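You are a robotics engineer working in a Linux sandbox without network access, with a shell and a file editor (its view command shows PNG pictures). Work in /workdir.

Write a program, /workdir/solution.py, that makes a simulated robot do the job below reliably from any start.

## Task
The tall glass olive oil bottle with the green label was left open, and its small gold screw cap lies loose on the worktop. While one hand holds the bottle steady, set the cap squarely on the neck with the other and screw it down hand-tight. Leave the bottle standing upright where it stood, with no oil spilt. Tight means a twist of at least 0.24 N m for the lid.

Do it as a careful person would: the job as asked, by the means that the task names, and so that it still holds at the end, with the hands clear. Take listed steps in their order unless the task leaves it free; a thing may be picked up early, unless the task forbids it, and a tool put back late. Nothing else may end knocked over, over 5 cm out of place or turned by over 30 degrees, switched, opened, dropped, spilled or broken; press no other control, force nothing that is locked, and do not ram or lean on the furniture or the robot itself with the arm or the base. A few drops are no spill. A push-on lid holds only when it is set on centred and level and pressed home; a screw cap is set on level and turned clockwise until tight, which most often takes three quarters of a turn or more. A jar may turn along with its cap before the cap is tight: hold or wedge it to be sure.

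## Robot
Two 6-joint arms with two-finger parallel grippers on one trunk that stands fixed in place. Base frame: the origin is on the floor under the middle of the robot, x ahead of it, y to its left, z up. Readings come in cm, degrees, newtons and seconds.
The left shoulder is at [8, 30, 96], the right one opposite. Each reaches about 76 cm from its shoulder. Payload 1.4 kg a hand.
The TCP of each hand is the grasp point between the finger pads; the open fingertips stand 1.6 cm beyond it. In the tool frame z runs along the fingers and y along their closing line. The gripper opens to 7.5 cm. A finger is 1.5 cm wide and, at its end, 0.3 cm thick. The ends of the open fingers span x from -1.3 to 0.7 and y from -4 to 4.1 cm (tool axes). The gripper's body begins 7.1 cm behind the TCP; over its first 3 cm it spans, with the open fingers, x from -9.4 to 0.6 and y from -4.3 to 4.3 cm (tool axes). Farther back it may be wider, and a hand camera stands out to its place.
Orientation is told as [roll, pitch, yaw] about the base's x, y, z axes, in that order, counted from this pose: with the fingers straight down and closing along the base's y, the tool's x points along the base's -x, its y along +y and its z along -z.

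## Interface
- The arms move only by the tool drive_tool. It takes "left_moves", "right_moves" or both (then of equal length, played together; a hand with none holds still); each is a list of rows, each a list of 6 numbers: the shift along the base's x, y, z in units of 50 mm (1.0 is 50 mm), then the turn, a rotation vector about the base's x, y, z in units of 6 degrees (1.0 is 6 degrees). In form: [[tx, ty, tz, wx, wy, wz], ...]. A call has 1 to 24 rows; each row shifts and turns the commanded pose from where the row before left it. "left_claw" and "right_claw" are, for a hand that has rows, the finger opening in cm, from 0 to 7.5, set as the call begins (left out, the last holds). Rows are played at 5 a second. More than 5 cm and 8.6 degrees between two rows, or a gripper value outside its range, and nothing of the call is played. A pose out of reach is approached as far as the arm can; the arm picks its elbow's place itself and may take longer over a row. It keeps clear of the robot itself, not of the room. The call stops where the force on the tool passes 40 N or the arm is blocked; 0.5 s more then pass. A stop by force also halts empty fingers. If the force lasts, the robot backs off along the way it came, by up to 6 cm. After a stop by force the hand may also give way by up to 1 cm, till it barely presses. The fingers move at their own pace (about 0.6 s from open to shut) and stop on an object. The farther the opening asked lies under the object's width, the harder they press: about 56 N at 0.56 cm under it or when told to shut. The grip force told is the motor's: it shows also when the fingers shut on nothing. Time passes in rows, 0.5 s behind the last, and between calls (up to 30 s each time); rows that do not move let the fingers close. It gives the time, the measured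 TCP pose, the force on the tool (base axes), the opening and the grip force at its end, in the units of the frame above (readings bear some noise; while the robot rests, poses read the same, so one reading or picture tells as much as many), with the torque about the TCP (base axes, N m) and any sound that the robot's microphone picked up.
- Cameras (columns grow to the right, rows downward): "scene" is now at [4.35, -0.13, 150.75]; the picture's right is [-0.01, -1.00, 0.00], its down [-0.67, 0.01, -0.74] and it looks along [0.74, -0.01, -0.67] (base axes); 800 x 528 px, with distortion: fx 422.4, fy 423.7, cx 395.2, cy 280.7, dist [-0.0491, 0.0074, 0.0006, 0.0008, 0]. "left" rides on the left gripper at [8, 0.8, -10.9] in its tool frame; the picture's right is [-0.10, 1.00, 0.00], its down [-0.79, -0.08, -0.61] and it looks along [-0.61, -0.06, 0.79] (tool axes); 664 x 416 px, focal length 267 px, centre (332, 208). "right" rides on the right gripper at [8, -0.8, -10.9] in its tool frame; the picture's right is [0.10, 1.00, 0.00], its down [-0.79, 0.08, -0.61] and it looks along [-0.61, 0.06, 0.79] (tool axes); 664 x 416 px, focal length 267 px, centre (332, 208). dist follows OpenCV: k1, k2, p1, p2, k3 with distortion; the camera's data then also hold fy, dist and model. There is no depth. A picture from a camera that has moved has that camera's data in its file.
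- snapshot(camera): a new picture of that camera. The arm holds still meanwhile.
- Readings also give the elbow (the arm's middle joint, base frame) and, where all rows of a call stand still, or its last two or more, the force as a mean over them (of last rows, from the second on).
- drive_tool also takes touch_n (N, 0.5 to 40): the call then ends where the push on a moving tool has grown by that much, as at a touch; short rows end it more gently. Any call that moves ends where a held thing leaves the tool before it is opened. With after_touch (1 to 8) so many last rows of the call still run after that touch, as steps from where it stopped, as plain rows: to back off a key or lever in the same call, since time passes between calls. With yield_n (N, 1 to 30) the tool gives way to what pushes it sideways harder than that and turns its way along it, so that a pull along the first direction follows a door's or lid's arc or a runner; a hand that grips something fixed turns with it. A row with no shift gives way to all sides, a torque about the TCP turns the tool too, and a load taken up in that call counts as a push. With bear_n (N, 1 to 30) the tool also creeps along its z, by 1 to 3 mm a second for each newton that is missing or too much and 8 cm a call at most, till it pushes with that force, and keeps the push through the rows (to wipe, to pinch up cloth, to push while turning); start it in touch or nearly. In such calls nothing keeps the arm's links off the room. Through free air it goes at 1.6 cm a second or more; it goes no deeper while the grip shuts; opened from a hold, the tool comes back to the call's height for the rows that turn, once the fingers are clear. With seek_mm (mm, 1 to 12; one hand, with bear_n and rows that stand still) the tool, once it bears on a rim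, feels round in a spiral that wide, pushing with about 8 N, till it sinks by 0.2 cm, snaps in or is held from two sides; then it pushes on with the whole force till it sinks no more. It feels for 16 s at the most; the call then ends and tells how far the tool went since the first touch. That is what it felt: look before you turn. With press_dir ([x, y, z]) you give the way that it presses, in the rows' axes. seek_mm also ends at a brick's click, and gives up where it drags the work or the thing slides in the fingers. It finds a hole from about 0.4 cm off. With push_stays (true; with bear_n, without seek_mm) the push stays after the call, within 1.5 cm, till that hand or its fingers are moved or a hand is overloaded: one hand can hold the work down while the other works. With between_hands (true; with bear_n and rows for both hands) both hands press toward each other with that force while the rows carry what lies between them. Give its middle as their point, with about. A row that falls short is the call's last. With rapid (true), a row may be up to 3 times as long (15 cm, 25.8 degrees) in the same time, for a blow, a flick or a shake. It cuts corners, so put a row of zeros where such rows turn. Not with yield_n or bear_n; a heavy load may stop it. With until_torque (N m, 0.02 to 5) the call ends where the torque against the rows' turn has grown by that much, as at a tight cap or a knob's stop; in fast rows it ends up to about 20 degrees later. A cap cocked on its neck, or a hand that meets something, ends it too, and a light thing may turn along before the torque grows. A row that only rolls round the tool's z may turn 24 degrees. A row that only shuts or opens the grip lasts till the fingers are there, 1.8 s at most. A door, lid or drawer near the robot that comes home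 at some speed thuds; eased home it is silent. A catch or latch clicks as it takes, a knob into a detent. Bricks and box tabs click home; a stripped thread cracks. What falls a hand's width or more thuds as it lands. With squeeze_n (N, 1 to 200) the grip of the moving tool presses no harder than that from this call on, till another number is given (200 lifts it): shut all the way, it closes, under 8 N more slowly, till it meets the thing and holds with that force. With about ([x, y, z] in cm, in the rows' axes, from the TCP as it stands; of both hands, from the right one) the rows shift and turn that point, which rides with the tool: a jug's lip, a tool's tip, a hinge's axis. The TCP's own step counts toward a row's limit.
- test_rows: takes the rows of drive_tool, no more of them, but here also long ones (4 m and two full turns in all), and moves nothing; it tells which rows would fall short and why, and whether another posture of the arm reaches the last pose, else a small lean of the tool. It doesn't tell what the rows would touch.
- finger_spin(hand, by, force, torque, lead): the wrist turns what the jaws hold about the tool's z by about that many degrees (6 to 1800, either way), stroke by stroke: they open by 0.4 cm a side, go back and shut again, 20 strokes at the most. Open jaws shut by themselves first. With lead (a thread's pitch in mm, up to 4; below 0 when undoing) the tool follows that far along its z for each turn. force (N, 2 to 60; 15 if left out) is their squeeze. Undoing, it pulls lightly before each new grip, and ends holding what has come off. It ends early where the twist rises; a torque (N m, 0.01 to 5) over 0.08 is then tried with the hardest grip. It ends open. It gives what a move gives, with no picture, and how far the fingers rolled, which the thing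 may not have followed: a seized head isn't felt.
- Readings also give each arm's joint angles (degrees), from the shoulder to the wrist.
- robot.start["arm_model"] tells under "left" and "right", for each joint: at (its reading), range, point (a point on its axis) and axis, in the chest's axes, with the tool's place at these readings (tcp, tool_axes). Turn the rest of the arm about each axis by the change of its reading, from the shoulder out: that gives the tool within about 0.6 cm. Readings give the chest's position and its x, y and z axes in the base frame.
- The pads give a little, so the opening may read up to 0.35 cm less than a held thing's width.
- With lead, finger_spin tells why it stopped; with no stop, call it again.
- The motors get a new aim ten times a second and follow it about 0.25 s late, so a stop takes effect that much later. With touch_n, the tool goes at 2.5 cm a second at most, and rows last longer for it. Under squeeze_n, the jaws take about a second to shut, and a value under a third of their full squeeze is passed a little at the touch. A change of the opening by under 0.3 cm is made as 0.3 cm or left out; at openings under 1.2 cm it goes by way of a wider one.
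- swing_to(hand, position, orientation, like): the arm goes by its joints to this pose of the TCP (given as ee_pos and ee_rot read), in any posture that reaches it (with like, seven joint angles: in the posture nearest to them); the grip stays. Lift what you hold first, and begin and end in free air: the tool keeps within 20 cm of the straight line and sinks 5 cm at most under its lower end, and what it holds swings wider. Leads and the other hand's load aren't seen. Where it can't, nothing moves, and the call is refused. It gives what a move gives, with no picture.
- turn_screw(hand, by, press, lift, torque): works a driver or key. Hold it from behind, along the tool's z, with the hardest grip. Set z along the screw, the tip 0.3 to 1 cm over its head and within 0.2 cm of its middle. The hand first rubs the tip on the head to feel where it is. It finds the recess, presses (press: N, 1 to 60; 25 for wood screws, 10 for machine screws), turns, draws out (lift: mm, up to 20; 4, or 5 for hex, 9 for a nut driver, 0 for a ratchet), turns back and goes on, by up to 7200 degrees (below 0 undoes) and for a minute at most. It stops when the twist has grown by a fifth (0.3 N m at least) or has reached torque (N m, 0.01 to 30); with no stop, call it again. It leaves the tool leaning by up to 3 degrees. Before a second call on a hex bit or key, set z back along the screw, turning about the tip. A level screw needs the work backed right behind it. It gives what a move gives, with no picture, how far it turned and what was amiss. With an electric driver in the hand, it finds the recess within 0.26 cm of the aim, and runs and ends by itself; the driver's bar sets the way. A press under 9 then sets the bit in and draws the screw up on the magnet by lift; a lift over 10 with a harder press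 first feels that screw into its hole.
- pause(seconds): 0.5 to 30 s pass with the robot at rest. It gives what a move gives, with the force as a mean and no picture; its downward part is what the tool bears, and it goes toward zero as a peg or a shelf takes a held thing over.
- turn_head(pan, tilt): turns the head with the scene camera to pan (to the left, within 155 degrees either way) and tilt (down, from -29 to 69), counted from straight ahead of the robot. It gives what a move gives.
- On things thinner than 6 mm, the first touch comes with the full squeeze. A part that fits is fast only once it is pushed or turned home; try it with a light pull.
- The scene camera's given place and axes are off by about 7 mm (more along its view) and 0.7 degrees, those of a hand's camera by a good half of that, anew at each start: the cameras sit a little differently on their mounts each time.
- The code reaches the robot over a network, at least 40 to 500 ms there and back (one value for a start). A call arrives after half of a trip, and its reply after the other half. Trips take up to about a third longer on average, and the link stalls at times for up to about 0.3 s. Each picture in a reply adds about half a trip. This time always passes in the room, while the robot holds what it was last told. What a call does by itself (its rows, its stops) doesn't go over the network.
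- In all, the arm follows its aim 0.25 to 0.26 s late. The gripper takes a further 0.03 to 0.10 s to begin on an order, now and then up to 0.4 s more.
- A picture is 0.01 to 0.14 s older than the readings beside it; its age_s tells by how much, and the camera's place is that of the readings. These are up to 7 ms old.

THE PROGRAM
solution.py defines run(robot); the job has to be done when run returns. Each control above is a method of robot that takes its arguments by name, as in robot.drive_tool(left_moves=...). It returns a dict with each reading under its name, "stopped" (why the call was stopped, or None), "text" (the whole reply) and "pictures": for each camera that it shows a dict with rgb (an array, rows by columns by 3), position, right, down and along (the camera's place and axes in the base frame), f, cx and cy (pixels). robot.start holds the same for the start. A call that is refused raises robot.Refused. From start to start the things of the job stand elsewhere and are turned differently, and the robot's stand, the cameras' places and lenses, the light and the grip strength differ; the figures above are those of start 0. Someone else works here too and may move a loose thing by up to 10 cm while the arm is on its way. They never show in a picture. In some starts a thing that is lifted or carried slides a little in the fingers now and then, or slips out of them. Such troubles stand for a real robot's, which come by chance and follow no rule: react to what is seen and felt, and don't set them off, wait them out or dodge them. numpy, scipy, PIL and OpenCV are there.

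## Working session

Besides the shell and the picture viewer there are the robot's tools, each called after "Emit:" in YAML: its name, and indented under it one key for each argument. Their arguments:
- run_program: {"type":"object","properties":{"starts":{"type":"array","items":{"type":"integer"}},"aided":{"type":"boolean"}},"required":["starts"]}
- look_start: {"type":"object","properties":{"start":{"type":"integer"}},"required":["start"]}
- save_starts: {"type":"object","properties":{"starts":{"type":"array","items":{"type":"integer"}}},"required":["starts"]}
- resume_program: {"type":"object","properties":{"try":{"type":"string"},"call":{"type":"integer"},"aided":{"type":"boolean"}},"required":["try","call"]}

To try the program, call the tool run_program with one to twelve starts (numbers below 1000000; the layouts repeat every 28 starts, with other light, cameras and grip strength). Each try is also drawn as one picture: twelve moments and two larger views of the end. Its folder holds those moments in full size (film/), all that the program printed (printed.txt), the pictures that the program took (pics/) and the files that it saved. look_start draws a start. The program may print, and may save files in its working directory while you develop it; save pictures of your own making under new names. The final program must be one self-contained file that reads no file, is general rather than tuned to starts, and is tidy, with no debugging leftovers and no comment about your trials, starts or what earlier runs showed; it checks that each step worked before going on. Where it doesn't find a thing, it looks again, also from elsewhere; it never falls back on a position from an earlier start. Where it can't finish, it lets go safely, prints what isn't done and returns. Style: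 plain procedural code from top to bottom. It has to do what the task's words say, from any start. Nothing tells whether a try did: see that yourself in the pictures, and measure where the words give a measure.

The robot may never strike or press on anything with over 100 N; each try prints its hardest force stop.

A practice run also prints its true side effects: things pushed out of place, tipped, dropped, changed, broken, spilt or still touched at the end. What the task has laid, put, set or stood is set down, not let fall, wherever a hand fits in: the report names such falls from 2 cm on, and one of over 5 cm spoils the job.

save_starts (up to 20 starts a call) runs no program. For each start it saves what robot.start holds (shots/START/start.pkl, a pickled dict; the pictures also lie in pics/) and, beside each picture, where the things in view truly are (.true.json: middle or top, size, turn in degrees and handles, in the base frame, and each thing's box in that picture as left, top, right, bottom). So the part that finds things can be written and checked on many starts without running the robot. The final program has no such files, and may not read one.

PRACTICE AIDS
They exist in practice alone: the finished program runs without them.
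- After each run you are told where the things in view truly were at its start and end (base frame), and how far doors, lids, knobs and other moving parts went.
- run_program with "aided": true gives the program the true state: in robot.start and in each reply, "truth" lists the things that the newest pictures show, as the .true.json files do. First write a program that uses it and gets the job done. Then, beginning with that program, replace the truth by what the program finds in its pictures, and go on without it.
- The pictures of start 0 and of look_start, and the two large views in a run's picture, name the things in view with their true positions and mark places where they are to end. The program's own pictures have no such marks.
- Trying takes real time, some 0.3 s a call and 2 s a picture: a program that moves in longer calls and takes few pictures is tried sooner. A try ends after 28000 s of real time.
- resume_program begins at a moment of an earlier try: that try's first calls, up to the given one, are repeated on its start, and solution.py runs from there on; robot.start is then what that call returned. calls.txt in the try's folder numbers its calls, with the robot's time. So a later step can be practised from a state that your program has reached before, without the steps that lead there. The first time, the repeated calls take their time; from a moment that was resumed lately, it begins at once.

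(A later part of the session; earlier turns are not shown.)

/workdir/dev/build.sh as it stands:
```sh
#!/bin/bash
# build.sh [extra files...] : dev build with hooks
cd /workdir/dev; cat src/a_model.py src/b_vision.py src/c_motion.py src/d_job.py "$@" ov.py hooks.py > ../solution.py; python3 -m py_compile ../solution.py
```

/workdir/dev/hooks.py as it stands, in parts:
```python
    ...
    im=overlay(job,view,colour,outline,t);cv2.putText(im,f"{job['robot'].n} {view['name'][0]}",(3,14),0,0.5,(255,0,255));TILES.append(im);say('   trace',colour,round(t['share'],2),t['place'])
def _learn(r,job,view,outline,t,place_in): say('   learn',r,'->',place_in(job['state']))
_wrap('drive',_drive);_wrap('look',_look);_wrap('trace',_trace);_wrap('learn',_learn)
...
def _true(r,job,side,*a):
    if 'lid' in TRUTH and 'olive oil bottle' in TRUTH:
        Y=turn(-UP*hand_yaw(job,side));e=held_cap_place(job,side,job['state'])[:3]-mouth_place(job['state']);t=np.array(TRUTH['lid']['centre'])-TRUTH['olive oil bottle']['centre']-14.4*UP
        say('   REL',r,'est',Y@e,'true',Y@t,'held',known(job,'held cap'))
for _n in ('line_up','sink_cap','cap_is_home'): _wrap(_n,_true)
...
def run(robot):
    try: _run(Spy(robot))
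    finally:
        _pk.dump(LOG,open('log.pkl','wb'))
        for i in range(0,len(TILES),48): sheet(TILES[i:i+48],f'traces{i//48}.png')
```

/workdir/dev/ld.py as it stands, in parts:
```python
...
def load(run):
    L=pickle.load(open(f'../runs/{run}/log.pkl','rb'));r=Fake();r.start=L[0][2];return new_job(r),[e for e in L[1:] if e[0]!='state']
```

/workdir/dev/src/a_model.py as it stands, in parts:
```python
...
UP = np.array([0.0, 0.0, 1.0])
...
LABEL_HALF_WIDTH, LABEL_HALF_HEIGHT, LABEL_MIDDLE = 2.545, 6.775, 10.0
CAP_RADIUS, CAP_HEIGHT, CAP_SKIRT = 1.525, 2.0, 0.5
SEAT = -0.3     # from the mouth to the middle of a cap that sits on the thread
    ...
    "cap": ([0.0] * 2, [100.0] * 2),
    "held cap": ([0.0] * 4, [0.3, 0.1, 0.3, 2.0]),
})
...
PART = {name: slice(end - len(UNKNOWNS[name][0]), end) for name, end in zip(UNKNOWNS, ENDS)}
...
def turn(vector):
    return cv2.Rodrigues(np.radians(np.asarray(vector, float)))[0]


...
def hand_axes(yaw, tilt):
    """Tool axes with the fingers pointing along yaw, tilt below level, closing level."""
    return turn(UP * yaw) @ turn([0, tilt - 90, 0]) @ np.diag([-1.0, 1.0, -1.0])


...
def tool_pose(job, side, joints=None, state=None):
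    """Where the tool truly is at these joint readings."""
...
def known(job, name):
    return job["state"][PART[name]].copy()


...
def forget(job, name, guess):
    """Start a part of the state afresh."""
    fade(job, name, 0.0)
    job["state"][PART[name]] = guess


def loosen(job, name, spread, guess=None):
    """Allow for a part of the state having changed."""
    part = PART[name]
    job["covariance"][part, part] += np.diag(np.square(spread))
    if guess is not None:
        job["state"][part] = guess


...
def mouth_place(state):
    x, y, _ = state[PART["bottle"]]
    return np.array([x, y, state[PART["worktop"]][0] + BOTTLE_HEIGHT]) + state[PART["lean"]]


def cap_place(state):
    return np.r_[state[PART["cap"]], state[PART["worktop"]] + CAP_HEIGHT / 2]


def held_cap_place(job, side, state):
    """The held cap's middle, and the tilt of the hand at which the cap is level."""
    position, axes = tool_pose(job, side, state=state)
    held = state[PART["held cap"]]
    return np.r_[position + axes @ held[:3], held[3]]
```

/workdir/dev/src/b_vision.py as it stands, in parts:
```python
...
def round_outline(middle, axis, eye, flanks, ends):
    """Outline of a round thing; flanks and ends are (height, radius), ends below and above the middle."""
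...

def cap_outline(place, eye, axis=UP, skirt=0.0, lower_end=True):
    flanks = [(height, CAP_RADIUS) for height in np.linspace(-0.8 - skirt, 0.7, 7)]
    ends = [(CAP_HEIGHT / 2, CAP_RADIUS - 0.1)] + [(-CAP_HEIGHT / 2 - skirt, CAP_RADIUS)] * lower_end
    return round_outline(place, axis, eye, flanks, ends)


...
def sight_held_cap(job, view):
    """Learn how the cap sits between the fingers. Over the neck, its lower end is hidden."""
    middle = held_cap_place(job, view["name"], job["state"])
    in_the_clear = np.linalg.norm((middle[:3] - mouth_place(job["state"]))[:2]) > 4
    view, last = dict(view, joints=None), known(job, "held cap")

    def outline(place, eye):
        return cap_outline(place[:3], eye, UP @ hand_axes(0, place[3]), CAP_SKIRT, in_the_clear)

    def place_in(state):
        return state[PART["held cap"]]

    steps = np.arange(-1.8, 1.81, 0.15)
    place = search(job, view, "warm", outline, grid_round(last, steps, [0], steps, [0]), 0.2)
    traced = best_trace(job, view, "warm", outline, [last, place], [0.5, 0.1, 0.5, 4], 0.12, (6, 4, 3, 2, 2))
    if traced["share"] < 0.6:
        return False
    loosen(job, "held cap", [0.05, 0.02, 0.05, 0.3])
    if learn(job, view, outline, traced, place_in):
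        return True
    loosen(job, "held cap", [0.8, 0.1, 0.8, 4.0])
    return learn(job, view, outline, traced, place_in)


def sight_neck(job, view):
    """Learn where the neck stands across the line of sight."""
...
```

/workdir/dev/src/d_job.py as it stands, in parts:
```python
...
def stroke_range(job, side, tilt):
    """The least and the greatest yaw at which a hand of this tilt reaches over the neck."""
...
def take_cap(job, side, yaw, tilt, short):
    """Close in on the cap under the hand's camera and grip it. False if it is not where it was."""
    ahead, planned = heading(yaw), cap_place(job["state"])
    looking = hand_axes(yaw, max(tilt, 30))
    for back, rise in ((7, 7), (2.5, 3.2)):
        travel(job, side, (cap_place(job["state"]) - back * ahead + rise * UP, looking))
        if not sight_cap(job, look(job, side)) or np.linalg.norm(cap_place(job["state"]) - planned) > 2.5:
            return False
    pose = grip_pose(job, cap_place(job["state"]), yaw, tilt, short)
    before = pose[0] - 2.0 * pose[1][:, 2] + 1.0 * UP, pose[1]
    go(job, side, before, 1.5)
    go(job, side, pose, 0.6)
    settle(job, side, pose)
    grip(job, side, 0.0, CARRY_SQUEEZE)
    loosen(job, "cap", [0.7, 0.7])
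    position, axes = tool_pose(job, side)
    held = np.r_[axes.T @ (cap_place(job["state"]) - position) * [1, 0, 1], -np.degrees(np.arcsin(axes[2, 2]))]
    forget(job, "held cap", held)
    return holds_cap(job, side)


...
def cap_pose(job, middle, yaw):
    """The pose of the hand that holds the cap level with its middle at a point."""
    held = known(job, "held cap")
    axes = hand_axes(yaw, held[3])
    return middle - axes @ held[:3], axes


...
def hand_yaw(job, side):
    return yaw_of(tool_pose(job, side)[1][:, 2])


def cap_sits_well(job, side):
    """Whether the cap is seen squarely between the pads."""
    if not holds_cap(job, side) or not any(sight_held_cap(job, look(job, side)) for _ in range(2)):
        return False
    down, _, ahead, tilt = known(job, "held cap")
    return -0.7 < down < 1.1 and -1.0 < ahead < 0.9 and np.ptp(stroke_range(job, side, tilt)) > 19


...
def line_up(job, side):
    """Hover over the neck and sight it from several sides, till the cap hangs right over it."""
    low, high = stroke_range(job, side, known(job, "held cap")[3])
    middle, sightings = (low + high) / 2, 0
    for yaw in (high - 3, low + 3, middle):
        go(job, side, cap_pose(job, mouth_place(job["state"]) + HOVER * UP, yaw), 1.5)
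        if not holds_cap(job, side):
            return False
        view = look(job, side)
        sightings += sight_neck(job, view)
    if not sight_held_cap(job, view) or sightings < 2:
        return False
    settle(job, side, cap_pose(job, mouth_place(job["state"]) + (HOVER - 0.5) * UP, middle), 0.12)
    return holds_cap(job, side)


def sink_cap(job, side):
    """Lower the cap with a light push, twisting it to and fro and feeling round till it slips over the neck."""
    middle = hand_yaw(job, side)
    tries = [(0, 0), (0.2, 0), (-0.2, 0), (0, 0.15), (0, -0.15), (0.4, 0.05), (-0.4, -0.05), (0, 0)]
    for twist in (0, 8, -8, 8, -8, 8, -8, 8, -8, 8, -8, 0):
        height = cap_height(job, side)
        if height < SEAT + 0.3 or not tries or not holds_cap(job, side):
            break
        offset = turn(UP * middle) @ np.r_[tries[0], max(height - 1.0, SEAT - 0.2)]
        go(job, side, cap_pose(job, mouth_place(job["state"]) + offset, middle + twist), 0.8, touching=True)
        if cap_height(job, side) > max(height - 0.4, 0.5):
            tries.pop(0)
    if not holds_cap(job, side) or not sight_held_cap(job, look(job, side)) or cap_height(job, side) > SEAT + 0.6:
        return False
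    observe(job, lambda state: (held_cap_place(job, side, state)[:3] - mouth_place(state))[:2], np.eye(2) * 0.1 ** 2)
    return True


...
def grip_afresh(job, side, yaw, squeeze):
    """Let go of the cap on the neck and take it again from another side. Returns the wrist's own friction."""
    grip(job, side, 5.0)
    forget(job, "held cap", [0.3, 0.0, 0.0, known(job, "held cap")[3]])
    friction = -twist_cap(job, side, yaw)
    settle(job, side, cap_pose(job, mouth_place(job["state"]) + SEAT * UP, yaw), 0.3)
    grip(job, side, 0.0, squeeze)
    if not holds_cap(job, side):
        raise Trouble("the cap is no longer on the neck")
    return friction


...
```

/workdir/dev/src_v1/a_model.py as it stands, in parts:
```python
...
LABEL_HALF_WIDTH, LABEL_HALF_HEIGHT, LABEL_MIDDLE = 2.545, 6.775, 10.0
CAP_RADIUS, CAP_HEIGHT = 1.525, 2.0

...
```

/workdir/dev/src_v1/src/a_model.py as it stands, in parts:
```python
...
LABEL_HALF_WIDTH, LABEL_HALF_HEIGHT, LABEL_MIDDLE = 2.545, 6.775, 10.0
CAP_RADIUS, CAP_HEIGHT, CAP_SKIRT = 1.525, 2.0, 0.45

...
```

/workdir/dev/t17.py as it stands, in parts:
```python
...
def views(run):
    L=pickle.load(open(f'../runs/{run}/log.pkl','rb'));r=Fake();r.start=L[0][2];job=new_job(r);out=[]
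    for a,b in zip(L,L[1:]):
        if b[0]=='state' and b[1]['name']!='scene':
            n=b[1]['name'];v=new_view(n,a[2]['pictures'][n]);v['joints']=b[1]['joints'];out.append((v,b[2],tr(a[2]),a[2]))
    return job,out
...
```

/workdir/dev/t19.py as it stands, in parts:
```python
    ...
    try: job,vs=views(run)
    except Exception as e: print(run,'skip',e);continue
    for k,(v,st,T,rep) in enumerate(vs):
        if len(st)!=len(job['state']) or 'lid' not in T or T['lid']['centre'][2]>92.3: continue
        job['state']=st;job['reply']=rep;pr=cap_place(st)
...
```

Emit:
run_program:
  starts: [2,16,17,0]
  aided: true

```text
start 2: the program crashed; ended at 83 s after 35 calls; force stops 0; side effects: oil/cap is still touched; picture: runs/013_start2/film.png
truly, at the start (base frame, cm): olive oil bottle middle [57.0, 10.0, 105.4], turned -90.0 degrees; lid middle [60.0, -4.0, 92.0], turned -90.0 degrees; top tool unit drawer middle [74.2, 24.9, 78.6], slid to 0.0 (shut 0.0, open 47.5); crockery cupboard door middle [54.4, -27.2, 51.4], turned to 0.0 degrees (shut 0.0, open 108.0); second tool unit drawer middle [74.2, 24.9, 64.1], slid to 0.0 (shut 0.0, open 47.5)
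truly, at the end (base frame, cm): olive oil bottle middle [57.0, 10.0, 105.4], turned -90.0 degrees; lid middle [52.0, 5.4, 122.4], turned -84.0 degrees
truly, parts that move: top tool unit drawer slides from 0 (shut) to 475 (open) mm: 0 at the start, 0 to 0 on the way, 0 at the end; crockery cupboard door turns from 0 (shut) to 108 (open) degrees: 0 at the start, 0 to 0 on the way, 0 at the end; second tool unit drawer slides from 0 (shut) to 475 (open) mm: 0 at the start, 0 to 0 on the way, 0 at the end; oven temperature dial turns from 0 (shut) to 260 (open) degrees: 0 at the start, 0 to 0 on the way, 0 at the end; kitchen scale tare button slides from 0 (shut) to 2 (open) mm: -0 at the start, -0 to -0 on the way, -0 at the end
Traceback (most recent call last):
  File "solution.py", line 1295, in run
    try: _run(Spy(robot))
         ~~~~^^^^^^^^^^^^
  File "solution.py", line 1229, in run
    close_bottle(job)
    ~~~~~~~~~~~~^^^^^
  File "solution.py", line 1204, in close_bottle
    if cap_sits_well(job, side):
       ~~~~~~~~~~~~~^^^^^^^^^^^
  File "solution.py", line 1271, in g
    r=f(*a,**k);after(r,*a,**k);return r
  File "solution.py", line 1057, in cap_sits_well
    if not holds_cap(job, side) or not any(sight_held_cap(job, look(job, side)) for _ in range(2)):
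                                       ~~~^^^^^^^^^^^^^^^^^^^^^^^^^^^^^^^^^^^^^^^^^^^^^^^^^^^^^^^^
  File "solution.py", line 1057, in <genexpr>
    if not holds_cap(job, side) or not any(sight_held_cap(job, look(job, side)) for _ in range(2)):
                                           ~~~~~~~~~~~~~~^^^^^^^^^^^^^^^^^^^^^^
  File "solution.py", line 633, in sight_held_cap
    place = search(job, view, "warm", outline, grid_round(last, steps, [0], steps, [0]), 0.2)
  File "solution.py", line 491, in search
    points, _, inside = outline(middle, camera[0])
                        ~~~~~~~^^^^^^^^^^^^^^^^^^^
  File "solution.py", line 627, in outline
    return cap_outline(place[:3], eye, UP @ hand_axes(0, place[3]), CAP_SKIRT, in_the_clear)
  File "solution.py", line 468, in cap_outline
    ends = [(CAP_HEIGHT / 2, CAP_RADIUS - 0.1)] + [(-CAP_HEIGHT / 2 - skirt, CAP_RADIUS)] * lower_end
                                                  ~~~~~~~~~~~~~~~~~~~~~~~~~~~~~~~~~~~~~~~~^~~~~~~~~~~
TypeError: can't multiply sequence by non-int of type 'numpy.bool'

start 16: the program crashed; ended at 98 s after 38 calls; force stops 0; side effects: oil/cap is still touched; picture: runs/013_start16/film.png
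truly, at the start (base frame, cm): olive oil bottle middle [67.0, 0.0, 105.4], turned -90.0 degrees; oven temperature dial middle [60.2, 53.0, 81.8], turned to 0.0 degrees (shut 0.0, open 260.0); lid middle [70.0, -14.0, 92.0], turned -90.0 degrees
truly, at the end (base frame, cm): olive oil bottle middle [67.0, 0.0, 105.4], turned -90.0 degrees; lid middle [67.0, -6.7, 122.4], turned -78.0 degrees; spray button middle [96.5, 22.5, 110.3], slid to -0.0 (shut 0.0, open 0.3); measuring jug middle [102.0, -18.0, 98.2], turned -70.0 degrees
truly, parts that move: oven temperature dial turns from 0 (shut) to 260 (open) degrees: 0 at the start, 0 to 0 on the way, 0 at the end; top tool unit drawer slides from 0 (shut) to 475 (open) mm: 0 at the start, 0 to 0 on the way, 0 at the end; kitchen scale tare button slides from 0 (shut) to 2 (open) mm: -0 at the start, -0 to -0 on the way, -0 at the end; second tool unit drawer slides from 0 (shut) to 475 (open) mm: 0 at the start, 0 to 0 on the way, 0 at the end; spray button slides from 0 (shut) to 3 (open) mm: -0 at the start, -0 to -0 on the way, -0 at the end
Traceback (most recent call last):
  File "solution.py", line 1295, in run
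    try: _run(Spy(robot))
         ~~~~^^^^^^^^^^^^
  File "solution.py", line 1229, in run
    close_bottle(job)
    ~~~~~~~~~~~~^^^^^
  File "solution.py", line 1204, in close_bottle
    if cap_sits_well(job, side):
       ~~~~~~~~~~~~~^^^^^^^^^^^
  File "solution.py", line 1271, in g
    r=f(*a,**k);after(r,*a,**k);return r
  File "solution.py", line 1057, in cap_sits_well
    if not holds_cap(job, side) or not any(sight_held_cap(job, look(job, side)) for _ in range(2)):
                                       ~~~^^^^^^^^^^^^^^^^^^^^^^^^^^^^^^^^^^^^^^^^^^^^^^^^^^^^^^^^
  File "solution.py", line 1057, in <genexpr>
    if not holds_cap(job, side) or not any(sight_held_cap(job, look(job, side)) for _ in range(2)):
                                           ~~~~~~~~~~~~~~^^^^^^^^^^^^^^^^^^^^^^
  File "solution.py", line 633, in sight_held_cap
    place = search(job, view, "warm", outline, grid_round(last, steps, [0], steps, [0]), 0.2)
  File "solution.py", line 491, in search
    points, _, inside = outline(middle, camera[0])
                        ~~~~~~~^^^^^^^^^^^^^^^^^^^
  File "solution.py", line 627, in outline
    return cap_outline(place[:3], eye, UP @ hand_axes(0, place[3]), CAP_SKIRT, in_the_clear)
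  File "solution.py", line 468, in cap_outline
    ends = [(CAP_HEIGHT / 2, CAP_RADIUS - 0.1)] + [(-CAP_HEIGHT / 2 - skirt, CAP_RADIUS)] * lower_end
                                                  ~~~~~~~~~~~~~~~~~~~~~~~~~~~~~~~~~~~~~~~~^~~~~~~~~~~
TypeError: can't multiply sequence by non-int of type 'numpy.bool'

start 17: the program crashed; ended at 99 s after 41 calls; force stops 0; side effects: oil/cap is still touched; picture: runs/013_start17/film.png
truly, at the start (base frame, cm): olive oil bottle middle [62.0, 0.0, 105.4], turned -90.0 degrees; oven temperature dial middle [55.2, 53.0, 81.8], turned to 0.0 degrees (shut 0.0, open 260.0); lid middle [65.0, -14.0, 92.0], turned -90.0 degrees; crockery cupboard door middle [59.4, -37.2, 51.4], turned to 0.0 degrees (shut 0.0, open 108.0); top tool unit drawer middle [79.2, 14.9, 78.6], slid to 0.0 (shut 0.0, open 47.5)
truly, at the end (base frame, cm): olive oil bottle middle [62.0, 0.0, 105.4], turned -90.0 degrees; lid middle [62.3, -7.0, 122.5], turned -77.0 degrees; spray button middle [91.5, 22.5, 110.3], slid to -0.0 (shut 0.0, open 0.3); measuring jug middle [97.0, -18.0, 98.2], turned -70.0 degrees
truly, parts that move: oven temperature dial turns from 0 (shut) to 260 (open) degrees: 0 at the start, 0 to 0 on the way, 0 at the end; crockery cupboard door turns from 0 (shut) to 108 (open) degrees: 0 at the start, 0 to 0 on the way, 0 at the end; top tool unit drawer slides from 0 (shut) to 475 (open) mm: 0 at the start, 0 to 0 on the way, 0 at the end; kitchen scale tare button slides from 0 (shut) to 2 (open) mm: -0 at the start, -0 to -0 on the way, -0 at the end; second tool unit drawer slides from 0 (shut) to 475 (open) mm: 0 at the start, 0 to 0 on the way, 0 at the end; spray button slides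 from 0 (shut) to 3 (open) mm: -0 at the start, -0 to -0 on the way, -0 at the end
Traceback (most recent call last):
  File "solution.py", line 1295, in run
    try: _run(Spy(robot))
         ~~~~^^^^^^^^^^^^
  File "solution.py", line 1229, in run
    close_bottle(job)
    ~~~~~~~~~~~~^^^^^
  File "solution.py", line 1204, in close_bottle
    if cap_sits_well(job, side):
       ~~~~~~~~~~~~~^^^^^^^^^^^
  File "solution.py", line 1271, in g
    r=f(*a,**k);after(r,*a,**k);return r
  File "solution.py", line 1057, in cap_sits_well
    if not holds_cap(job, side) or not any(sight_held_cap(job, look(job, side)) for _ in range(2)):
                                       ~~~^^^^^^^^^^^^^^^^^^^^^^^^^^^^^^^^^^^^^^^^^^^^^^^^^^^^^^^^
  File "solution.py", line 1057, in <genexpr>
    if not holds_cap(job, side) or not any(sight_held_cap(job, look(job, side)) for _ in range(2)):
                                           ~~~~~~~~~~~~~~^^^^^^^^^^^^^^^^^^^^^^
  File "solution.py", line 633, in sight_held_cap
    place = search(job, view, "warm", outline, grid_round(last, steps, [0], steps, [0]), 0.2)
  File "solution.py", line 491, in search
    points, _, inside = outline(middle, camera[0])
                        ~~~~~~~^^^^^^^^^^^^^^^^^^^
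  File "solution.py", line 627, in outline
    return cap_outline(place[:3], eye, UP @ hand_axes(0, place[3]), CAP_SKIRT, in_the_clear)
  File "solution.py", line 468, in cap_outline
    ends = [(CAP_HEIGHT / 2, CAP_RADIUS - 0.1)] + [(-CAP_HEIGHT / 2 - skirt, CAP_RADIUS)] * lower_end
                                                  ~~~~~~~~~~~~~~~~~~~~~~~~~~~~~~~~~~~~~~~~^~~~~~~~~~~
TypeError: can't multiply sequence by non-int of type 'numpy.bool'

start 0: the program crashed; ended at 98 s after 39 calls; force stops 0; side effects: oil/cap is still touched; picture: runs/013_start0/film.png
truly, at the start (base frame, cm): olive oil bottle middle [67.0, 10.0, 105.4], turned -90.0 degrees; oven temperature dial middle [60.2, 63.0, 81.8], turned to 0.0 degrees (shut 0.0, open 260.0); lid middle [70.0, -4.0, 92.0], turned -90.0 degrees; crockery cupboard door middle [64.4, -27.2, 51.4], turned to 0.0 degrees (shut 0.0, open 108.0)
truly, at the end (base frame, cm): olive oil bottle middle [67.0, 10.0, 105.4], turned -90.0 degrees; lid middle [62.2, 5.1, 122.0], turned -78.0 degrees
truly, parts that move: oven temperature dial turns from 0 (shut) to 260 (open) degrees: 0 at the start, 0 to 0 on the way, 0 at the end; crockery cupboard door turns from 0 (shut) to 108 (open) degrees: 0 at the start, 0 to 0 on the way, 0 at the end; top tool unit drawer slides from 0 (shut) to 475 (open) mm: 0 at the start, 0 to 0 on the way, 0 at the end; kitchen scale tare button slides from 0 (shut) to 2 (open) mm: -0 at the start, -0 to -0 on the way, -0 at the end; second tool unit drawer slides from 0 (shut) to 475 (open) mm: 0 at the start, 0 to 0 on the way, 0 at the end
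Traceback (most recent call last):
  File "solution.py", line 1295, in run
    try: _run(Spy(robot))
         ~~~~^^^^^^^^^^^^
  File "solution.py", line 1229, in run
    close_bottle(job)
    ~~~~~~~~~~~~^^^^^
  File "solution.py", line 1204, in close_bottle
    if cap_sits_well(job, side):
       ~~~~~~~~~~~~~^^^^^^^^^^^
  File "solution.py", line 1271, in g
    r=f(*a,**k);after(r,*a,**k);return r
  File "solution.py", line 1057, in cap_sits_well
    if not holds_cap(job, side) or not any(sight_held_cap(job, look(job, side)) for _ in range(2)):
                                       ~~~^^^^^^^^^^^^^^^^^^^^^^^^^^^^^^^^^^^^^^^^^^^^^^^^^^^^^^^^
  File "solution.py", line 1057, in <genexpr>
    if not holds_cap(job, side) or not any(sight_held_cap(job, look(job, side)) for _ in range(2)):
                                           ~~~~~~~~~~~~~~^^^^^^^^^^^^^^^^^^^^^^
  File "solution.py", line 633, in sight_held_cap
    place = search(job, view, "warm", outline, grid_round(last, steps, [0], steps, [0]), 0.2)
  File "solution.py", line 491, in search
    points, _, inside = outline(middle, camera[0])
                        ~~~~~~~^^^^^^^^^^^^^^^^^^^
  File "solution.py", line 627, in outline
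    return cap_outline(place[:3], eye, UP @ hand_axes(0, place[3]), CAP_SKIRT, in_the_clear)
  File "solution.py", line 468, in cap_outline
    ends = [(CAP_HEIGHT / 2, CAP_RADIUS - 0.1)] + [(-CAP_HEIGHT / 2 - skirt, CAP_RADIUS)] * lower_end
                                                  ~~~~~~~~~~~~~~~~~~~~~~~~~~~~~~~~~~~~~~~~^~~~~~~~~~~
TypeError: can't multiply sequence by non-int of type 'numpy.bool'
```

```bash
cd /workdir/dev; python3 - <<'EOF'
s=open('src/b_vision.py').read()
s=s.replace('''    ends = [(CAP_HEIGHT / 2, CAP_RADIUS - 0.1)] + [(-CAP_HEIGHT / 2 - skirt, CAP_RADIUS)] * lower_end
    return round_outline(place, axis, eye, flanks, ends)''','''    ends = [(CAP_HEIGHT / 2, CAP_RADIUS - 0.1), (-CAP_HEIGHT / 2 - skirt, CAP_RADIUS)]
    return round_outline(place, axis, eye, flanks, ends if lower_end else ends[:1])''')
open('src/b_vision.py','w').write(s)
s=open('hooks.py').read()
s=s.replace("    finally:","    except Exception as e:\n        import traceback;traceback.print_exc(file=OUT);OUT.flush();print('CRASH',repr(e)[:150])\n    finally:")
open('hooks.py','w').write(s)
EOF
cat > t21.py <<'EOF'
exec(open('t17.py').read().split("if __name__")[0])
exec(open('src/d_job.py').read())
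for run in ('010_start2','010_start17','010_start16'):
    job0,vs=views(run);job=pickle.load(open(f'../runs/{run}/hover.pkl','rb'));cap=job['capper']
    for v,st,T,rep in [x for x in vs if x[0]['name']==cap][-6:]:
        job[cap]['joints']=v['joints'];job['reply']=rep
        a=sight_held_cap(job,v);s1=last['t']['share'];b=None
        rel=np.array(T['lid']['centre'])-T['olive oil bottle']['centre']-14.4*UP
        if np.linalg.norm(rel[:2])<2: b=sight_neck(job,v)
        Y=turn(-UP*hand_yaw(job,cap));print(run,a,known(job,'held cap'),b,'err',Y@(held_cap_place(job,cap,job['state'])[:3]-mouth_place(job['state'])-rel))
EOF
python3 t21.py; ./build.sh; ./lg.sh 013_start16 '' 150 | grep -E "settled|^#" | cut -c1-90 | head -50
```

```text
010_start2 True [ 0.07  0.01 -0.27  6.31] None err [-0.04 -0.01  0.09]
010_start2 True [ 0.1   0.01 -0.31  7.61] None err [-0.07 -0.06  0.1 ]
010_start2 True [ 0.15  0.01 -0.34  8.14] True err [ 0.03  0.03 -0.05]
010_start2 True [ 0.19  0.02 -0.38  8.41] True err [-0.06  0.02 -0.12]
010_start2 True [ 0.21  0.02 -0.4   8.56] True err [-0.1  -0.05 -0.  ]
010_start2 True [ 0.21  0.02 -0.39  8.7 ] True err [-0.08  0.07 -0.03]
010_start17 True [0.24 0.02 0.04 5.31] None err [-0.11  0.26  0.04]
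010_start17 True [0.26 0.02 0.02 6.74] None err [-0.17  0.26  0.07]
010_start17 True [ 0.32  0.01 -0.02  7.39] True err [-0.14  0.02  0.06]
010_start17 True [ 0.36  0.01 -0.07  7.76] True err [ 0.03  0.08 -0.01]
010_start17 True [ 0.4   0.01 -0.11  7.96] True err [-0.08  0.12 -0.01]
010_start17 True [ 0.42  0.01 -0.13  8.09] True err [-0.24  0.03  0.05]
010_start16 True [-0.31  0.02 -1.26 -1.82] None err [0.09 0.05 0.34]
010_start16 True [-0.29  0.02 -1.29 -1.17] None err [0.01 0.04 0.34]
010_start16 True [-0.19  0.03 -1.38 -0.05] True err [ 0.14 -0.06  0.38]
010_start16 True [-0.11  0.03 -1.44  0.84] True err [ 0.13 -0.08  0.37]
010_start16 True [-0.05  0.03 -1.49  1.47] True err [0.01 0.01 0.14]
010_start16 True [-0.01  0.03 -1.53  1.87] True err [-0.16 -0.03  0.15]
#1 look scene True oli[67.0, 0.0, 105.4] y-90 t0 lid[70.0, -14.0, 92.0] y-90 t0
#2 t4.7 l n12 p [35.91 28.02 105.22] a [-10.1 59.9 0. ] F [-0. 0. -3.] T [-0.01 -0.05 0.02
#3 t7.9 r n12 p [35.9 -27.96 105.06] a [9.9 60.1 0.1] F [0. -1. -2.] T [-0.04 -0.04 -0.03]
#4 t11.7 l n15 p [48.17 8.46 106.11] a [-27. 31.7 0.1] F [-1. 2. -1.] T [-0.01 0.06 -0.01]
#5 look left True oli[67.0, 0.0, 105.4] y-90 t0 lid[70.0, -14.0, 92.0] y-90 t0
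#6 t16.6 l n15 p [36. 28.01 105.28] a [-10. 59.5 -0.2] F [1. -2. -0.] T [-0.01 -0.01 0.05]
#7 t20.4 r n15 p [49.38 -8.99 105.98] a [25.8 32. 0.1] F [-2. -3. -2.] T [0.03 0.04 -0.02]
#8 look right True oli[67.0, 0.0, 105.4] y-90 t0 lid[70.0, -14.0, 92.0] y-90 t0
#9 t25.2 r n15 p [35.89 -27.93 105.2 ] a [10.4 59.5 0.4] F [0. 1. -2.] T [-0.03 -0.05 -0.0
#10 t30.4 r n18 p [63.63 -15.77 99.23] a [13.4 39.1 -0.1] F [-3. -0. 0.] T [-0.01 0.05 0.0
#11 look right None oli[67.0, 0.0, 105.4] y-90 t0 lid[70.0, -14.0, 92.0] y-90 t0
#12 t33.5 r n8 p [67.74 -14.59 95.22] a [14.2 39.8 0.1] F [-8. -2. -2.] T [0.01 -0.06 0.02
#13 look right None oli[67.0, 0.0, 105.4] y-90 t0 lid[70.0, -14.0, 92.0] y-90 t0
#14 t36.3 r n6 p [68.45 -14.47 95.12] a [13.6 39.9 -0.2] F [9. 2. 2.] T [-0.05 0.09 0.02] 
#15 t39.1 r n10 p [69.95 -14.08 92.9 ] a [13.6 39.6 -0.1] F [-7. -2. -1.] T [-0.05 0.02 -0
#16 t41.8 r n9 p [70.04 -14.04 92.34] a [13.8 39.2 -0.1] F [6. 3. 5.] T [-0.17 0.03 -0.15]
#17 t44.4 r n9 p [70.03 -14.03 92.35] a [13.9 39.8 -0.1] F [-2. -0. 1.] T [-0.06 -0.03 -0.
#18 t47.0 r n9 p [69.93 -14.09 92.51] a [14.2 40.3 0.3] F [-7. -1. -1.] T [-0.05 -0.08 0.0
 settled 0.13 [-0.02 0.04 -0.12] [0.16 0.34 0.2 ]
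#19 t51.2 r n6 p [69.88 -14.11 92.51] a [14.2 40.4 0.3] F [-7. -2. -1.] T [0. -0.06 0. ] w
#20 t53.7 r n8 p [69.96 -14.11 93.84] a [14.3 40.4 0.3] F [-9. -2. -2.] T [0. -0.06 -0.01]
#21 t56.3 r n9 p [64.06 -15.16 93.23] a [14.3 40.7 -0.1] F [6. 2. 0.] T [0.02 0.05 0.03] w
#22 t58.5 r n7 p [64.17 -15.12 92.61] a [14.3 39.7 -0.1] F [5. 2. 0.] T [-0.03 0.06 0.01] 
 settled 0.13 [0.07 0.06 0.09] [0.01 -0.26 -0. ]
#23 t60.1 r n3 p [64.09 -15.15 92.46] a [14.3 39.9 -0.1] F [5. 2. 1.] T [-0.04 0.09 0. ] w
#24 t62.8 r n9 p [60.99 -15.92 96.57] a [14.3 40.6 -0.1] F [5. 2. -0.] T [-0.02 -0.06 -0.0
#25 t65.7 r n8 p [57.77 -16.68 98.55] a [14.7 30.5 0.2] F [5. 1. 0.] T [-0.06 0.05 -0.01] 
#26 look right True oli[67.0, 0.0, 105.4] y-90 t0 lid[64.3, -15.0, 92.0] y-90 t0
#27 t68.9 r n8 p [62.1 -15.71 95.18] a [14.4 29.9 0.1] F [-5. -2. 0.] T [-0.05 0.03 0.08] 
#28 look right None oli[67.0, 0.0, 105.4] y-90 t0 lid[64.3, -15.0, 92.0] y-90 t0
#29 t73.8 r n17 p [62.1 -15.65 92.76] a [14.4 -5.5 0.1] F [0. -1. 2.] T [-0.02 0.08 -0.01]
#30 t76.5 r n9 p [64.24 -15.14 92.48] a [14.3 -5.8 -0.1] F [-4. -1. 1.] T [0.05 -0.04 0.01
#31 t79.1 r n9 p [64.2 -15.03 92.16] a [14.8 -5.5 0. ] F [-3. -0. 2.] T [-0.06 -0.06 -0.01
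#32 t81.7 r n9 p [64.23 -15.1 92.34] a [14.8 -6.1 0.2] F [-3. 1. 2.] T [-0.02 0.05 -0.05] 
 settled 0.1 [0.08 0.05 -0.01] [0.22 -0.05 0.46]
#33 t86.3 r n6 p [64.26 -15.15 92.35] a [14.7 -6.2 0.2] F [-2. -0. 3.] T [0.01 0.03 -0.01]
#34 t88.8 r n8 p [64.16 -15.21 93.79] a [14.7 -5.5 0.2] F [3. 0. -2.] T [0.03 -0.08 -0.04]
#35 t91.6 r n10 p [64.25 -15.18 105.08] a [14.7 -5.7 0.3] F [-0. 1. -2.] T [-0.01 -0.07 -0
#36 t94.9 r n12 p [64.33 -15.17 121.35] a [14.7 -6. 0.2] F [-3. -2. -4.] T [0.04 -0.03 0.0
#37 t97.6 r n9 p [67.22 -6.87 122.73] a [25.9 -6. -0.1] F [1. 0. 2.] T [0.01 0.05 -0.01] w
#38 look right True oli[67.0, 0.0, 105.4] y-90 t0 lid[67.0, -6.7, 122.4] y-78 t1
```

```bash
cd /workdir/dev; cat > sub.py <<'EOF'
def sub(p,*pairs):
    s=open(p).read()
    for a,b,*n in pairs:
        assert s.count(a)==(n[0] if n else 1),(p,a,s.count(a))
        s=s.replace(a,b)
    open(p,'w').write(s)
EOF
python3 - <<'EOF'
from sub import sub
sub('src/a_model.py',("1.525, 2.0, 0.5","1.525, 2.0, 0.4"),
 ('"held cap": ([0.0] * 4, [0.3, 0.1, 0.3, 2.0]),','"held cap": ([0.0] * 3, [0.3, 0.1, 0.3]),'),
 ('''    """The held cap's middle, and the tilt of the hand at which the cap is level."""
    position, axes = tool_pose(job, side, state=state)
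    held = state[PART["held cap"]]
    return np.r_[position + axes @ held[:3], held[3]]''','''    position, axes = tool_pose(job, side, state=state)
    return position + axes @ state[PART["held cap"]]'''))
sub('src/b_vision.py',
 ('''np.linalg.norm((middle[:3] - mouth_place''','''np.linalg.norm((middle - mouth_place'''),
 ('''dict(view, joints=None), known(job, "held cap")''','''dict(view, joints=None), np.r_[known(job, "held cap"), job["level tilt"]]'''),
 ('''        return state[PART["held cap"]]
''','''        return np.r_[state[PART["held cap"]], traced["place"][3]]
'''),
 ('''    loosen(job, "held cap", [0.05, 0.02, 0.05, 0.3])''','''    if in_the_clear and abs(traced["place"][3] - last[3]) > 6:
        job["level tilt"] = traced["place"][3]
    loosen(job, "held cap", [0.05, 0.02, 0.05])'''),
 ("[0.8, 0.1, 0.8, 4.0]","[0.8, 0.1, 0.8]"))
sub('src/d_job.py',
 ('''    held = np.r_[axes.T @ (cap_place(job["state"]) - position) * [1, 0, 1], -np.degrees(np.arcsin(axes[2, 2]))]
    forget(job, "held cap", held)''','''    forget(job, "held cap", axes.T @ (cap_place(job["state"]) - position) * [1, 0, 1])
    job["level tilt"] = -np.degrees(np.arcsin(axes[2, 2]))'''),
 ('''    held = known(job, "held cap")
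    axes = hand_axes(yaw, held[3])
    return middle - axes @ held[:3], axes''','''    axes = hand_axes(yaw, job["level tilt"])
    return middle - axes @ known(job, "held cap"), axes'''),
 ('''down, _, ahead, tilt = known(job, "held cap")''','''down, _, ahead = known(job, "held cap")'''),
 ('''np.ptp(stroke_range(job, side, tilt)) > 19''','''np.ptp(stroke_range(job, side, job["level tilt"])) > 19'''),
 ('''stroke_range(job, side, known(job, "held cap")[3])''','''stroke_range(job, side, job["level tilt"])''',2),
 ('''[0.3, 0.0, 0.0, known(job, "held cap")[3]]''','''[0.3, 0.0, 0.0]'''),
 ("(held_cap_place(job, side, state)[:3] - mouth","(held_cap_place(job, side, state) - mouth"))
sub('hooks.py',("'held',known(job,'held cap'))","'held',known(job,'held cap'),round(job['level tilt'],1))"))
EOF
cat > t21.py <<'EOF'
exec(open('t17.py').read().split("if __name__")[0])
exec(open('src/d_job.py').read())
for run in ('010_start2','010_start17','010_start16'):
    job0,vs=views(run);job=pickle.load(open(f'../runs/{run}/hover.pkl','rb'));cap=job['capper']
    job['level tilt']=job['state'][-1];job['state']=job['state'][:-1];job['covariance']=job['covariance'][:-1,:-1]
    for v,st,T,rep in [x for x in vs if x[0]['name']==cap][-6:]:
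        job[cap]['joints']=v['joints'];job['reply']=rep
        a=sight_held_cap(job,v);s1=last['t']['place'];b=None
        rel=np.array(T['lid']['centre'])-T['olive oil bottle']['centre']-14.4*UP
        if np.linalg.norm(rel[:2])<2: b=sight_neck(job,v)
        Y=turn(-UP*hand_yaw(job,cap));print(run,a,known(job,'held cap'),s1,round(job['level tilt'],1),b,'err',Y@(held_cap_place(job,cap,job['state'])[:3]-mouth_place(job['state'])-rel))
EOF
python3 t21.py; ./build.sh; python3 mock.py 2 | cut -c1-100
```

```text
010_start2 True [ 0.19  0.01 -0.36] [ 0.26  0.02 -0.46  5.95] 3.1 None err [-0.14 -0.01 -0.02]
010_start2 True [ 0.19  0.02 -0.37] [ 0.22  0.02 -0.4   5.02] 3.1 None err [-0.14 -0.05  0.02]
010_start2 True [ 0.22  0.02 -0.39] [ 0.32  0.01 -0.49  5.04] 3.1 True err [-0.02  0.03 -0.13]
010_start2 True [ 0.25  0.02 -0.41] [ 0.35  0.02 -0.52  4.63] 3.1 True err [-0.09  0.02 -0.17]
010_start2 True [ 0.25  0.02 -0.42] [ 0.26  0.02 -0.43  4.67] 3.1 True err [-0.12 -0.04 -0.04]
010_start2 True [ 0.25  0.02 -0.42] [ 0.31  0.01 -0.47  4.67] 3.1 True err [-0.11  0.07 -0.07]
010_start17 True [ 0.38  0.01 -0.07] [ 0.46  0.01 -0.19  5.41] 1.9 None err [-0.23  0.24 -0.1 ]
010_start17 True [ 0.38  0.01 -0.08] [ 0.45  0.01 -0.18  5.25] 1.9 None err [-0.27  0.25 -0.05]
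010_start17 True [ 0.44  0.01 -0.11] [ 0.56  0.   -0.25  3.55] 1.9 True err [-0.22  0.02 -0.05]
010_start17 True [ 0.45  0.01 -0.14] [-0.18 -0.06  0.54  2.69] 1.9 True err [-0.04  0.08 -0.1 ]
010_start17 True [ 0.48  0.01 -0.16] [ 0.66 -0.01 -0.34  3.  ] 1.9 True err [-0.13  0.12 -0.09]
010_start17 True [ 0.5   0.01 -0.17] [ 0.68 -0.   -0.36  3.04] 1.9 True err [-0.28  0.03 -0.02]
010_start16 True [-0.12  0.04 -1.43] [-0.07  0.04 -1.55 -1.68] -2.7 None err [-0.07  0.07  0.14]
010_start16 True [-0.1   0.03 -1.46] [-0.07  0.03 -1.5  -1.75] -2.7 None err [-0.16  0.06  0.14]
010_start16 True [-0.06  0.03 -1.49] [ 0.1   0.02 -1.63 -1.01] -2.7 True err [ 0.02 -0.06  0.25]
010_start16 True [-0.14  0.   -1.43] [-0.28 -0.01 -1.29 -1.24] -2.7 True err [ 0.15 -0.12  0.4 ]
010_start16 True [-0.06  0.02 -1.48] [ 0.12  0.01 -1.65 -0.82] -2.7 True err [ 0.02 -0.    0.16]
010_start16 True [-0.02  0.02 -1.52] [ 0.23 -0.01 -1.73 -1.  ] -2.7 True err [-0.15 -0.03  0.18]
Not done: the cap does not get tight
2 395 plan_fetch ('left',) ('right', ((25.70166178476921), 45, 0.3)) ["plan_hold ('right',) (array([
```

```bash
cd /workdir/dev; python3 - <<'EOF'
from sub import sub
sub('src/a_model.py',("CAP_RADIUS, CAP_HEIGHT, CAP_SKIRT = 1.525, 2.0, 0.4","CAP_RADIUS, CAP_HEIGHT = 1.525, 2.0"))
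sub('src/b_vision.py',
 ('''def cap_outline(place, eye, axis=UP, skirt=0.0, lower_end=True):
    flanks = [(height, CAP_RADIUS) for height in np.linspace(-0.8 - skirt, 0.7, 7)]
    ends = [(CAP_HEIGHT / 2, CAP_RADIUS - 0.1), (-CAP_HEIGHT / 2 - skirt, CAP_RADIUS)]
    return round_outline(place, axis, eye, flanks, ends if lower_end else ends[:1])
''','''def cap_outline(place, eye):
    flanks = [(height, CAP_RADIUS) for height in np.linspace(-0.8, 0.7, 7)]
    return round_outline(place, UP, eye, flanks, [(-CAP_HEIGHT / 2, CAP_RADIUS), (CAP_HEIGHT / 2, CAP_RADIUS - 0.1)])


def held_cap_outline(place, eye, with_skirt):
    """The cap from below, in the tool frame; the place ends with the hand's tilt at which the cap is level."""
    flanks = [(height, CAP_RADIUS) for height in np.linspace(-1.25, 0.7, 7)]
    ends = [(0.85, CAP_RADIUS), (-1.45, CAP_RADIUS)]
    return round_outline(place[:3], UP @ hand_axes(0, place[3]), eye, flanks, ends if with_skirt else ends[:1])
'''),
 ('''return cap_outline(place[:3], eye, UP @ hand_axes(0, place[3]), CAP_SKIRT, in_the_clear)''','''return held_cap_outline(place, eye, in_the_clear)'''),
 ("Over the neck, its lower end is hidden.","Over the neck, its skirt is hidden."))
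EOF
python3 t21.py; ./build.sh
```

```text
010_start2 True [ 0.11  0.01 -0.33] [ 0.14  0.01 -0.37  4.64] 3.1 None err [-0.1  -0.01  0.05]
010_start2 True [ 0.11  0.01 -0.33] [ 0.14  0.02 -0.37  4.77] 3.1 None err [-0.09 -0.06  0.09]
010_start2 True [ 0.15  0.01 -0.35] [ 0.28  0.01 -0.47  3.31] 3.1 True err [ 0.02  0.03 -0.06]
010_start2 True [ 0.18  0.01 -0.37] [ 0.29  0.02 -0.48  2.82] 3.1 True err [-0.05  0.02 -0.11]
010_start2 True [ 0.19  0.02 -0.38] [ 0.2   0.02 -0.4   3.44] 3.1 True err [-0.07 -0.05  0.01]
010_start2 True [ 0.2   0.02 -0.38] [ 0.24  0.02 -0.43  3.27] 3.1 True err [-0.06  0.07 -0.02]
010_start17 True [ 0.31  0.01 -0.06] [ 0.35  0.   -0.12  4.28] 1.9 None err [-0.21  0.24 -0.04]
010_start17 True [ 0.31  0.01 -0.06] [ 0.34  0.01 -0.1   3.9 ] 1.9 None err [-0.24  0.25  0.02]
010_start17 True [ 0.37  0.01 -0.08] [ 0.54  0.01 -0.25  1.88] 1.9 True err [-0.18  0.02  0.02]
010_start17 True [ 0.39  0.01 -0.11] [-0.25 -0.05  0.58  1.92] 1.9 True err [-0.01  0.08 -0.04]
010_start17 True [ 0.42  0.02 -0.13] [ 0.61 -0.   -0.32  1.63] 1.9 True err [-0.1   0.12 -0.03]
010_start17 True [ 0.44  0.02 -0.14] [ 0.62  0.   -0.33  1.75] 1.9 True err [-0.26  0.03  0.03]
010_start16 True [-0.2   0.04 -1.37] [-0.16  0.04 -1.47 -1.66] -2.7 None err [-0.01  0.07  0.22]
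010_start16 True [-0.19  0.04 -1.39] [-0.16  0.04 -1.43 -1.59] -2.7 None err [-0.1   0.07  0.23]
010_start16 True [-0.12  0.04 -1.43] [ 0.07  0.02 -1.61 -1.96] -2.7 True err [ 0.06 -0.05  0.32]
010_start16 True [-0.08  0.03 -1.48] [ 0.04  0.03 -1.58 -1.92] -2.7 True err [ 0.1  -0.08  0.34]
010_start16 True [-0.05  0.03 -1.5 ] [ 0.04  0.02 -1.58 -1.57] -2.7 True err [0.01 0.02 0.15]
010_start16 True [-0.03  0.03 -1.51] [ 0.02  0.03 -1.56 -1.67] -2.7 True err [-0.14 -0.02  0.18]
```

Emit:
run_program:
  starts: [2,16,17,0]
  aided: true

```text
start 2: the program ran to its end; ended at 106 s after 46 calls; force stops 0; side effects: oil is still touched; oil/cap is still touched; picture: runs/014_start2/film.png
truly, at the start (base frame, cm): olive oil bottle middle [57.0, 10.0, 105.4], turned -90.0 degrees; lid middle [60.0, -4.0, 92.0], turned -90.0 degrees; top tool unit drawer middle [74.2, 24.9, 78.6], slid to 0.0 (shut 0.0, open 47.5); crockery cupboard door middle [54.4, -27.2, 51.4], turned to 0.0 degrees (shut 0.0, open 108.0); second tool unit drawer middle [74.2, 24.9, 64.1], slid to 0.0 (shut 0.0, open 47.5)
truly, at the end (base frame, cm): olive oil bottle middle [57.0, 10.0, 105.4], turned -90.0 degrees; lid middle [57.2, 9.9, 121.5], turned -57.0 degrees; top tool unit drawer middle [74.2, 24.9, 78.6], slid to 0.0 (shut 0.0, open 47.5); second tool unit drawer middle [74.2, 24.9, 64.1], slid to 0.0 (shut 0.0, open 47.5); cooking spray can middle [86.5, 32.5, 100.1], turned -90.0 degrees; spray button middle [86.5, 32.5, 110.3], slid to -0.0 (shut 0.0, open 0.3); measuring jug middle [92.0, -8.0, 98.2], turned -70.0 degrees; tongs middle [101.7, 9.4, 92.5], turned -2.0 degrees
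truly, parts that move: top tool unit drawer slides from 0 (shut) to 475 (open) mm: 0 at the start, 0 to 0 on the way, 0 at the end; crockery cupboard door turns from 0 (shut) to 108 (open) degrees: 0 at the start, 0 to 0 on the way, 0 at the end; second tool unit drawer slides from 0 (shut) to 475 (open) mm: 0 at the start, 0 to 0 on the way, 0 at the end; oven temperature dial turns from 0 (shut) to 260 (open) degrees: 0 at the start, 0 to 0 on the way, 0 at the end; kitchen scale tare button slides from 0 (shut) to 2 (open) mm: -0 at the start, -0 to -0 on the way, -0 at the end; spray button slides from 0 (shut) to 3 (open) mm: -0 at the start, -0 to -0 on the way, -0 at the end
CRASH TypeError('_learn() takes 6 positional arguments but 7 were given')

start 16: the program ran to its end; ended at 120 s after 48 calls; force stops 0; side effects: oil is still touched; oil/cap is still touched; picture: runs/014_start16/film.png
truly, at the start (base frame, cm): olive oil bottle middle [67.0, 0.0, 105.4], turned -90.0 degrees; oven temperature dial middle [60.2, 53.0, 81.8], turned to 0.0 degrees (shut 0.0, open 260.0); lid middle [70.0, -14.0, 92.0], turned -90.0 degrees
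truly, at the end (base frame, cm): olive oil bottle middle [67.0, 0.0, 105.4], turned -90.0 degrees; lid middle [67.1, -0.1, 122.1], turned -58.0 degrees; top tool unit drawer middle [84.2, 14.9, 78.6], slid to 0.0 (shut 0.0, open 47.5); second tool unit drawer middle [84.2, 14.9, 64.1], slid to 0.0 (shut 0.0, open 47.5); cooking spray can middle [96.5, 22.5, 100.1], turned -90.0 degrees; measuring jug middle [102.0, -18.0, 98.2], turned -70.0 degrees; spray button middle [96.5, 22.5, 110.3], slid to -0.0 (shut 0.0, open 0.3); silicone spatula middle [108.3, 10.0, 91.8], turned -10.0 degrees
truly, parts that move: oven temperature dial turns from 0 (shut) to 260 (open) degrees: 0 at the start, 0 to 0 on the way, 0 at the end; top tool unit drawer slides from 0 (shut) to 475 (open) mm: 0 at the start, 0 to 0 on the way, 0 at the end; kitchen scale tare button slides from 0 (shut) to 2 (open) mm: -0 at the start, -0 to -0 on the way, -0 at the end; second tool unit drawer slides from 0 (shut) to 475 (open) mm: 0 at the start, 0 to 0 on the way, 0 at the end; spray button slides from 0 (shut) to 3 (open) mm: -0 at the start, -0 to -0 on the way, -0 at the end
CRASH TypeError('_learn() takes 6 positional arguments but 7 were given')

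start 17: the program ran to its end; ended at 122 s after 52 calls; force stops 0; side effects: oil is still touched; oil/cap is still touched; picture: runs/014_start17/film.png
truly, at the start (base frame, cm): olive oil bottle middle [62.0, 0.0, 105.4], turned -90.0 degrees; oven temperature dial middle [55.2, 53.0, 81.8], turned to 0.0 degrees (shut 0.0, open 260.0); lid middle [65.0, -14.0, 92.0], turned -90.0 degrees; crockery cupboard door middle [59.4, -37.2, 51.4], turned to 0.0 degrees (shut 0.0, open 108.0); top tool unit drawer middle [79.2, 14.9, 78.6], slid to 0.0 (shut 0.0, open 47.5)
truly, at the end (base frame, cm): olive oil bottle middle [62.0, 0.0, 105.4], turned -90.0 degrees; lid middle [62.3, -0.2, 121.9], turned -50.0 degrees; top tool unit drawer middle [79.2, 14.9, 78.6], slid to 0.0 (shut 0.0, open 47.5); cooking spray can middle [91.5, 22.5, 100.1], turned -90.0 degrees; second tool unit drawer middle [79.2, 14.9, 64.1], slid to 0.0 (shut 0.0, open 47.5); spray button middle [91.5, 22.5, 110.3], slid to -0.0 (shut 0.0, open 0.3); measuring jug middle [97.0, -18.0, 98.2], turned -70.0 degrees; silicone spatula middle [103.3, 10.0, 91.8], turned -10.0 degrees
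truly, parts that move: oven temperature dial turns from 0 (shut) to 260 (open) degrees: 0 at the start, 0 to 0 on the way, 0 at the end; crockery cupboard door turns from 0 (shut) to 108 (open) degrees: 0 at the start, 0 to 0 on the way, 0 at the end; top tool unit drawer slides from 0 (shut) to 475 (open) mm: 0 at the start, 0 to 0 on the way, 0 at the end; kitchen scale tare button slides from 0 (shut) to 2 (open) mm: -0 at the start, -0 to -0 on the way, -0 at the end; second tool unit drawer slides from 0 (shut) to 475 (open) mm: 0 at the start, 0 to 0 on the way, 0 at the end; spray button slides from 0 (shut) to 3 (open) mm: -0 at the start, -0 to -0 on the way, -0 at the end
CRASH TypeError('_learn() takes 6 positional arguments but 7 were given')

start 0: the program ran to its end; ended at 121 s after 50 calls; force stops 0; side effects: oil is still touched; oil/cap is still touched; picture: runs/014_start0/film.png
truly, at the start (base frame, cm): olive oil bottle middle [67.0, 10.0, 105.4], turned -90.0 degrees; oven temperature dial middle [60.2, 63.0, 81.8], turned to 0.0 degrees (shut 0.0, open 260.0); lid middle [70.0, -4.0, 92.0], turned -90.0 degrees; crockery cupboard door middle [64.4, -27.2, 51.4], turned to 0.0 degrees (shut 0.0, open 108.0)
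truly, at the end (base frame, cm): olive oil bottle middle [67.0, 10.0, 105.4], turned -90.0 degrees; lid middle [67.2, 10.1, 121.9], turned -54.0 degrees; top tool unit drawer middle [84.2, 24.9, 78.6], slid to 0.0 (shut 0.0, open 47.5); second tool unit drawer middle [84.2, 24.9, 64.1], slid to 0.0 (shut 0.0, open 47.5); cooking spray can middle [96.5, 32.5, 100.1], turned -90.0 degrees; spray button middle [96.5, 32.5, 110.3], slid to -0.0 (shut 0.0, open 0.3); measuring jug middle [102.0, -8.0, 98.2], turned -70.0 degrees; tongs middle [111.7, 9.4, 92.5], turned -2.0 degrees
truly, parts that move: oven temperature dial turns from 0 (shut) to 260 (open) degrees: 0 at the start, 0 to 0 on the way, 0 at the end; crockery cupboard door turns from 0 (shut) to 108 (open) degrees: 0 at the start, 0 to 0 on the way, 0 at the end; top tool unit drawer slides from 0 (shut) to 475 (open) mm: 0 at the start, 0 to 0 on the way, 0 at the end; kitchen scale tare button slides from 0 (shut) to 2 (open) mm: -0 at the start, -0 to -0 on the way, -0 at the end; second tool unit drawer slides from 0 (shut) to 475 (open) mm: 0 at the start, 0 to 0 on the way, 0 at the end; spray button slides from 0 (shut) to 3 (open) mm: -0 at the start, -0 to -0 on the way, -0 at the end
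CRASH TypeError('_learn() takes 6 positional arguments but 7 were given')
```

```bash
cd /workdir/dev; sed -i 's/def _learn(r,job,view,outline,t,place_in):/def _learn(r,job,view,outline,t,place_in,*a):/' hooks.py; ./build.sh
```

```text
(no output)
```

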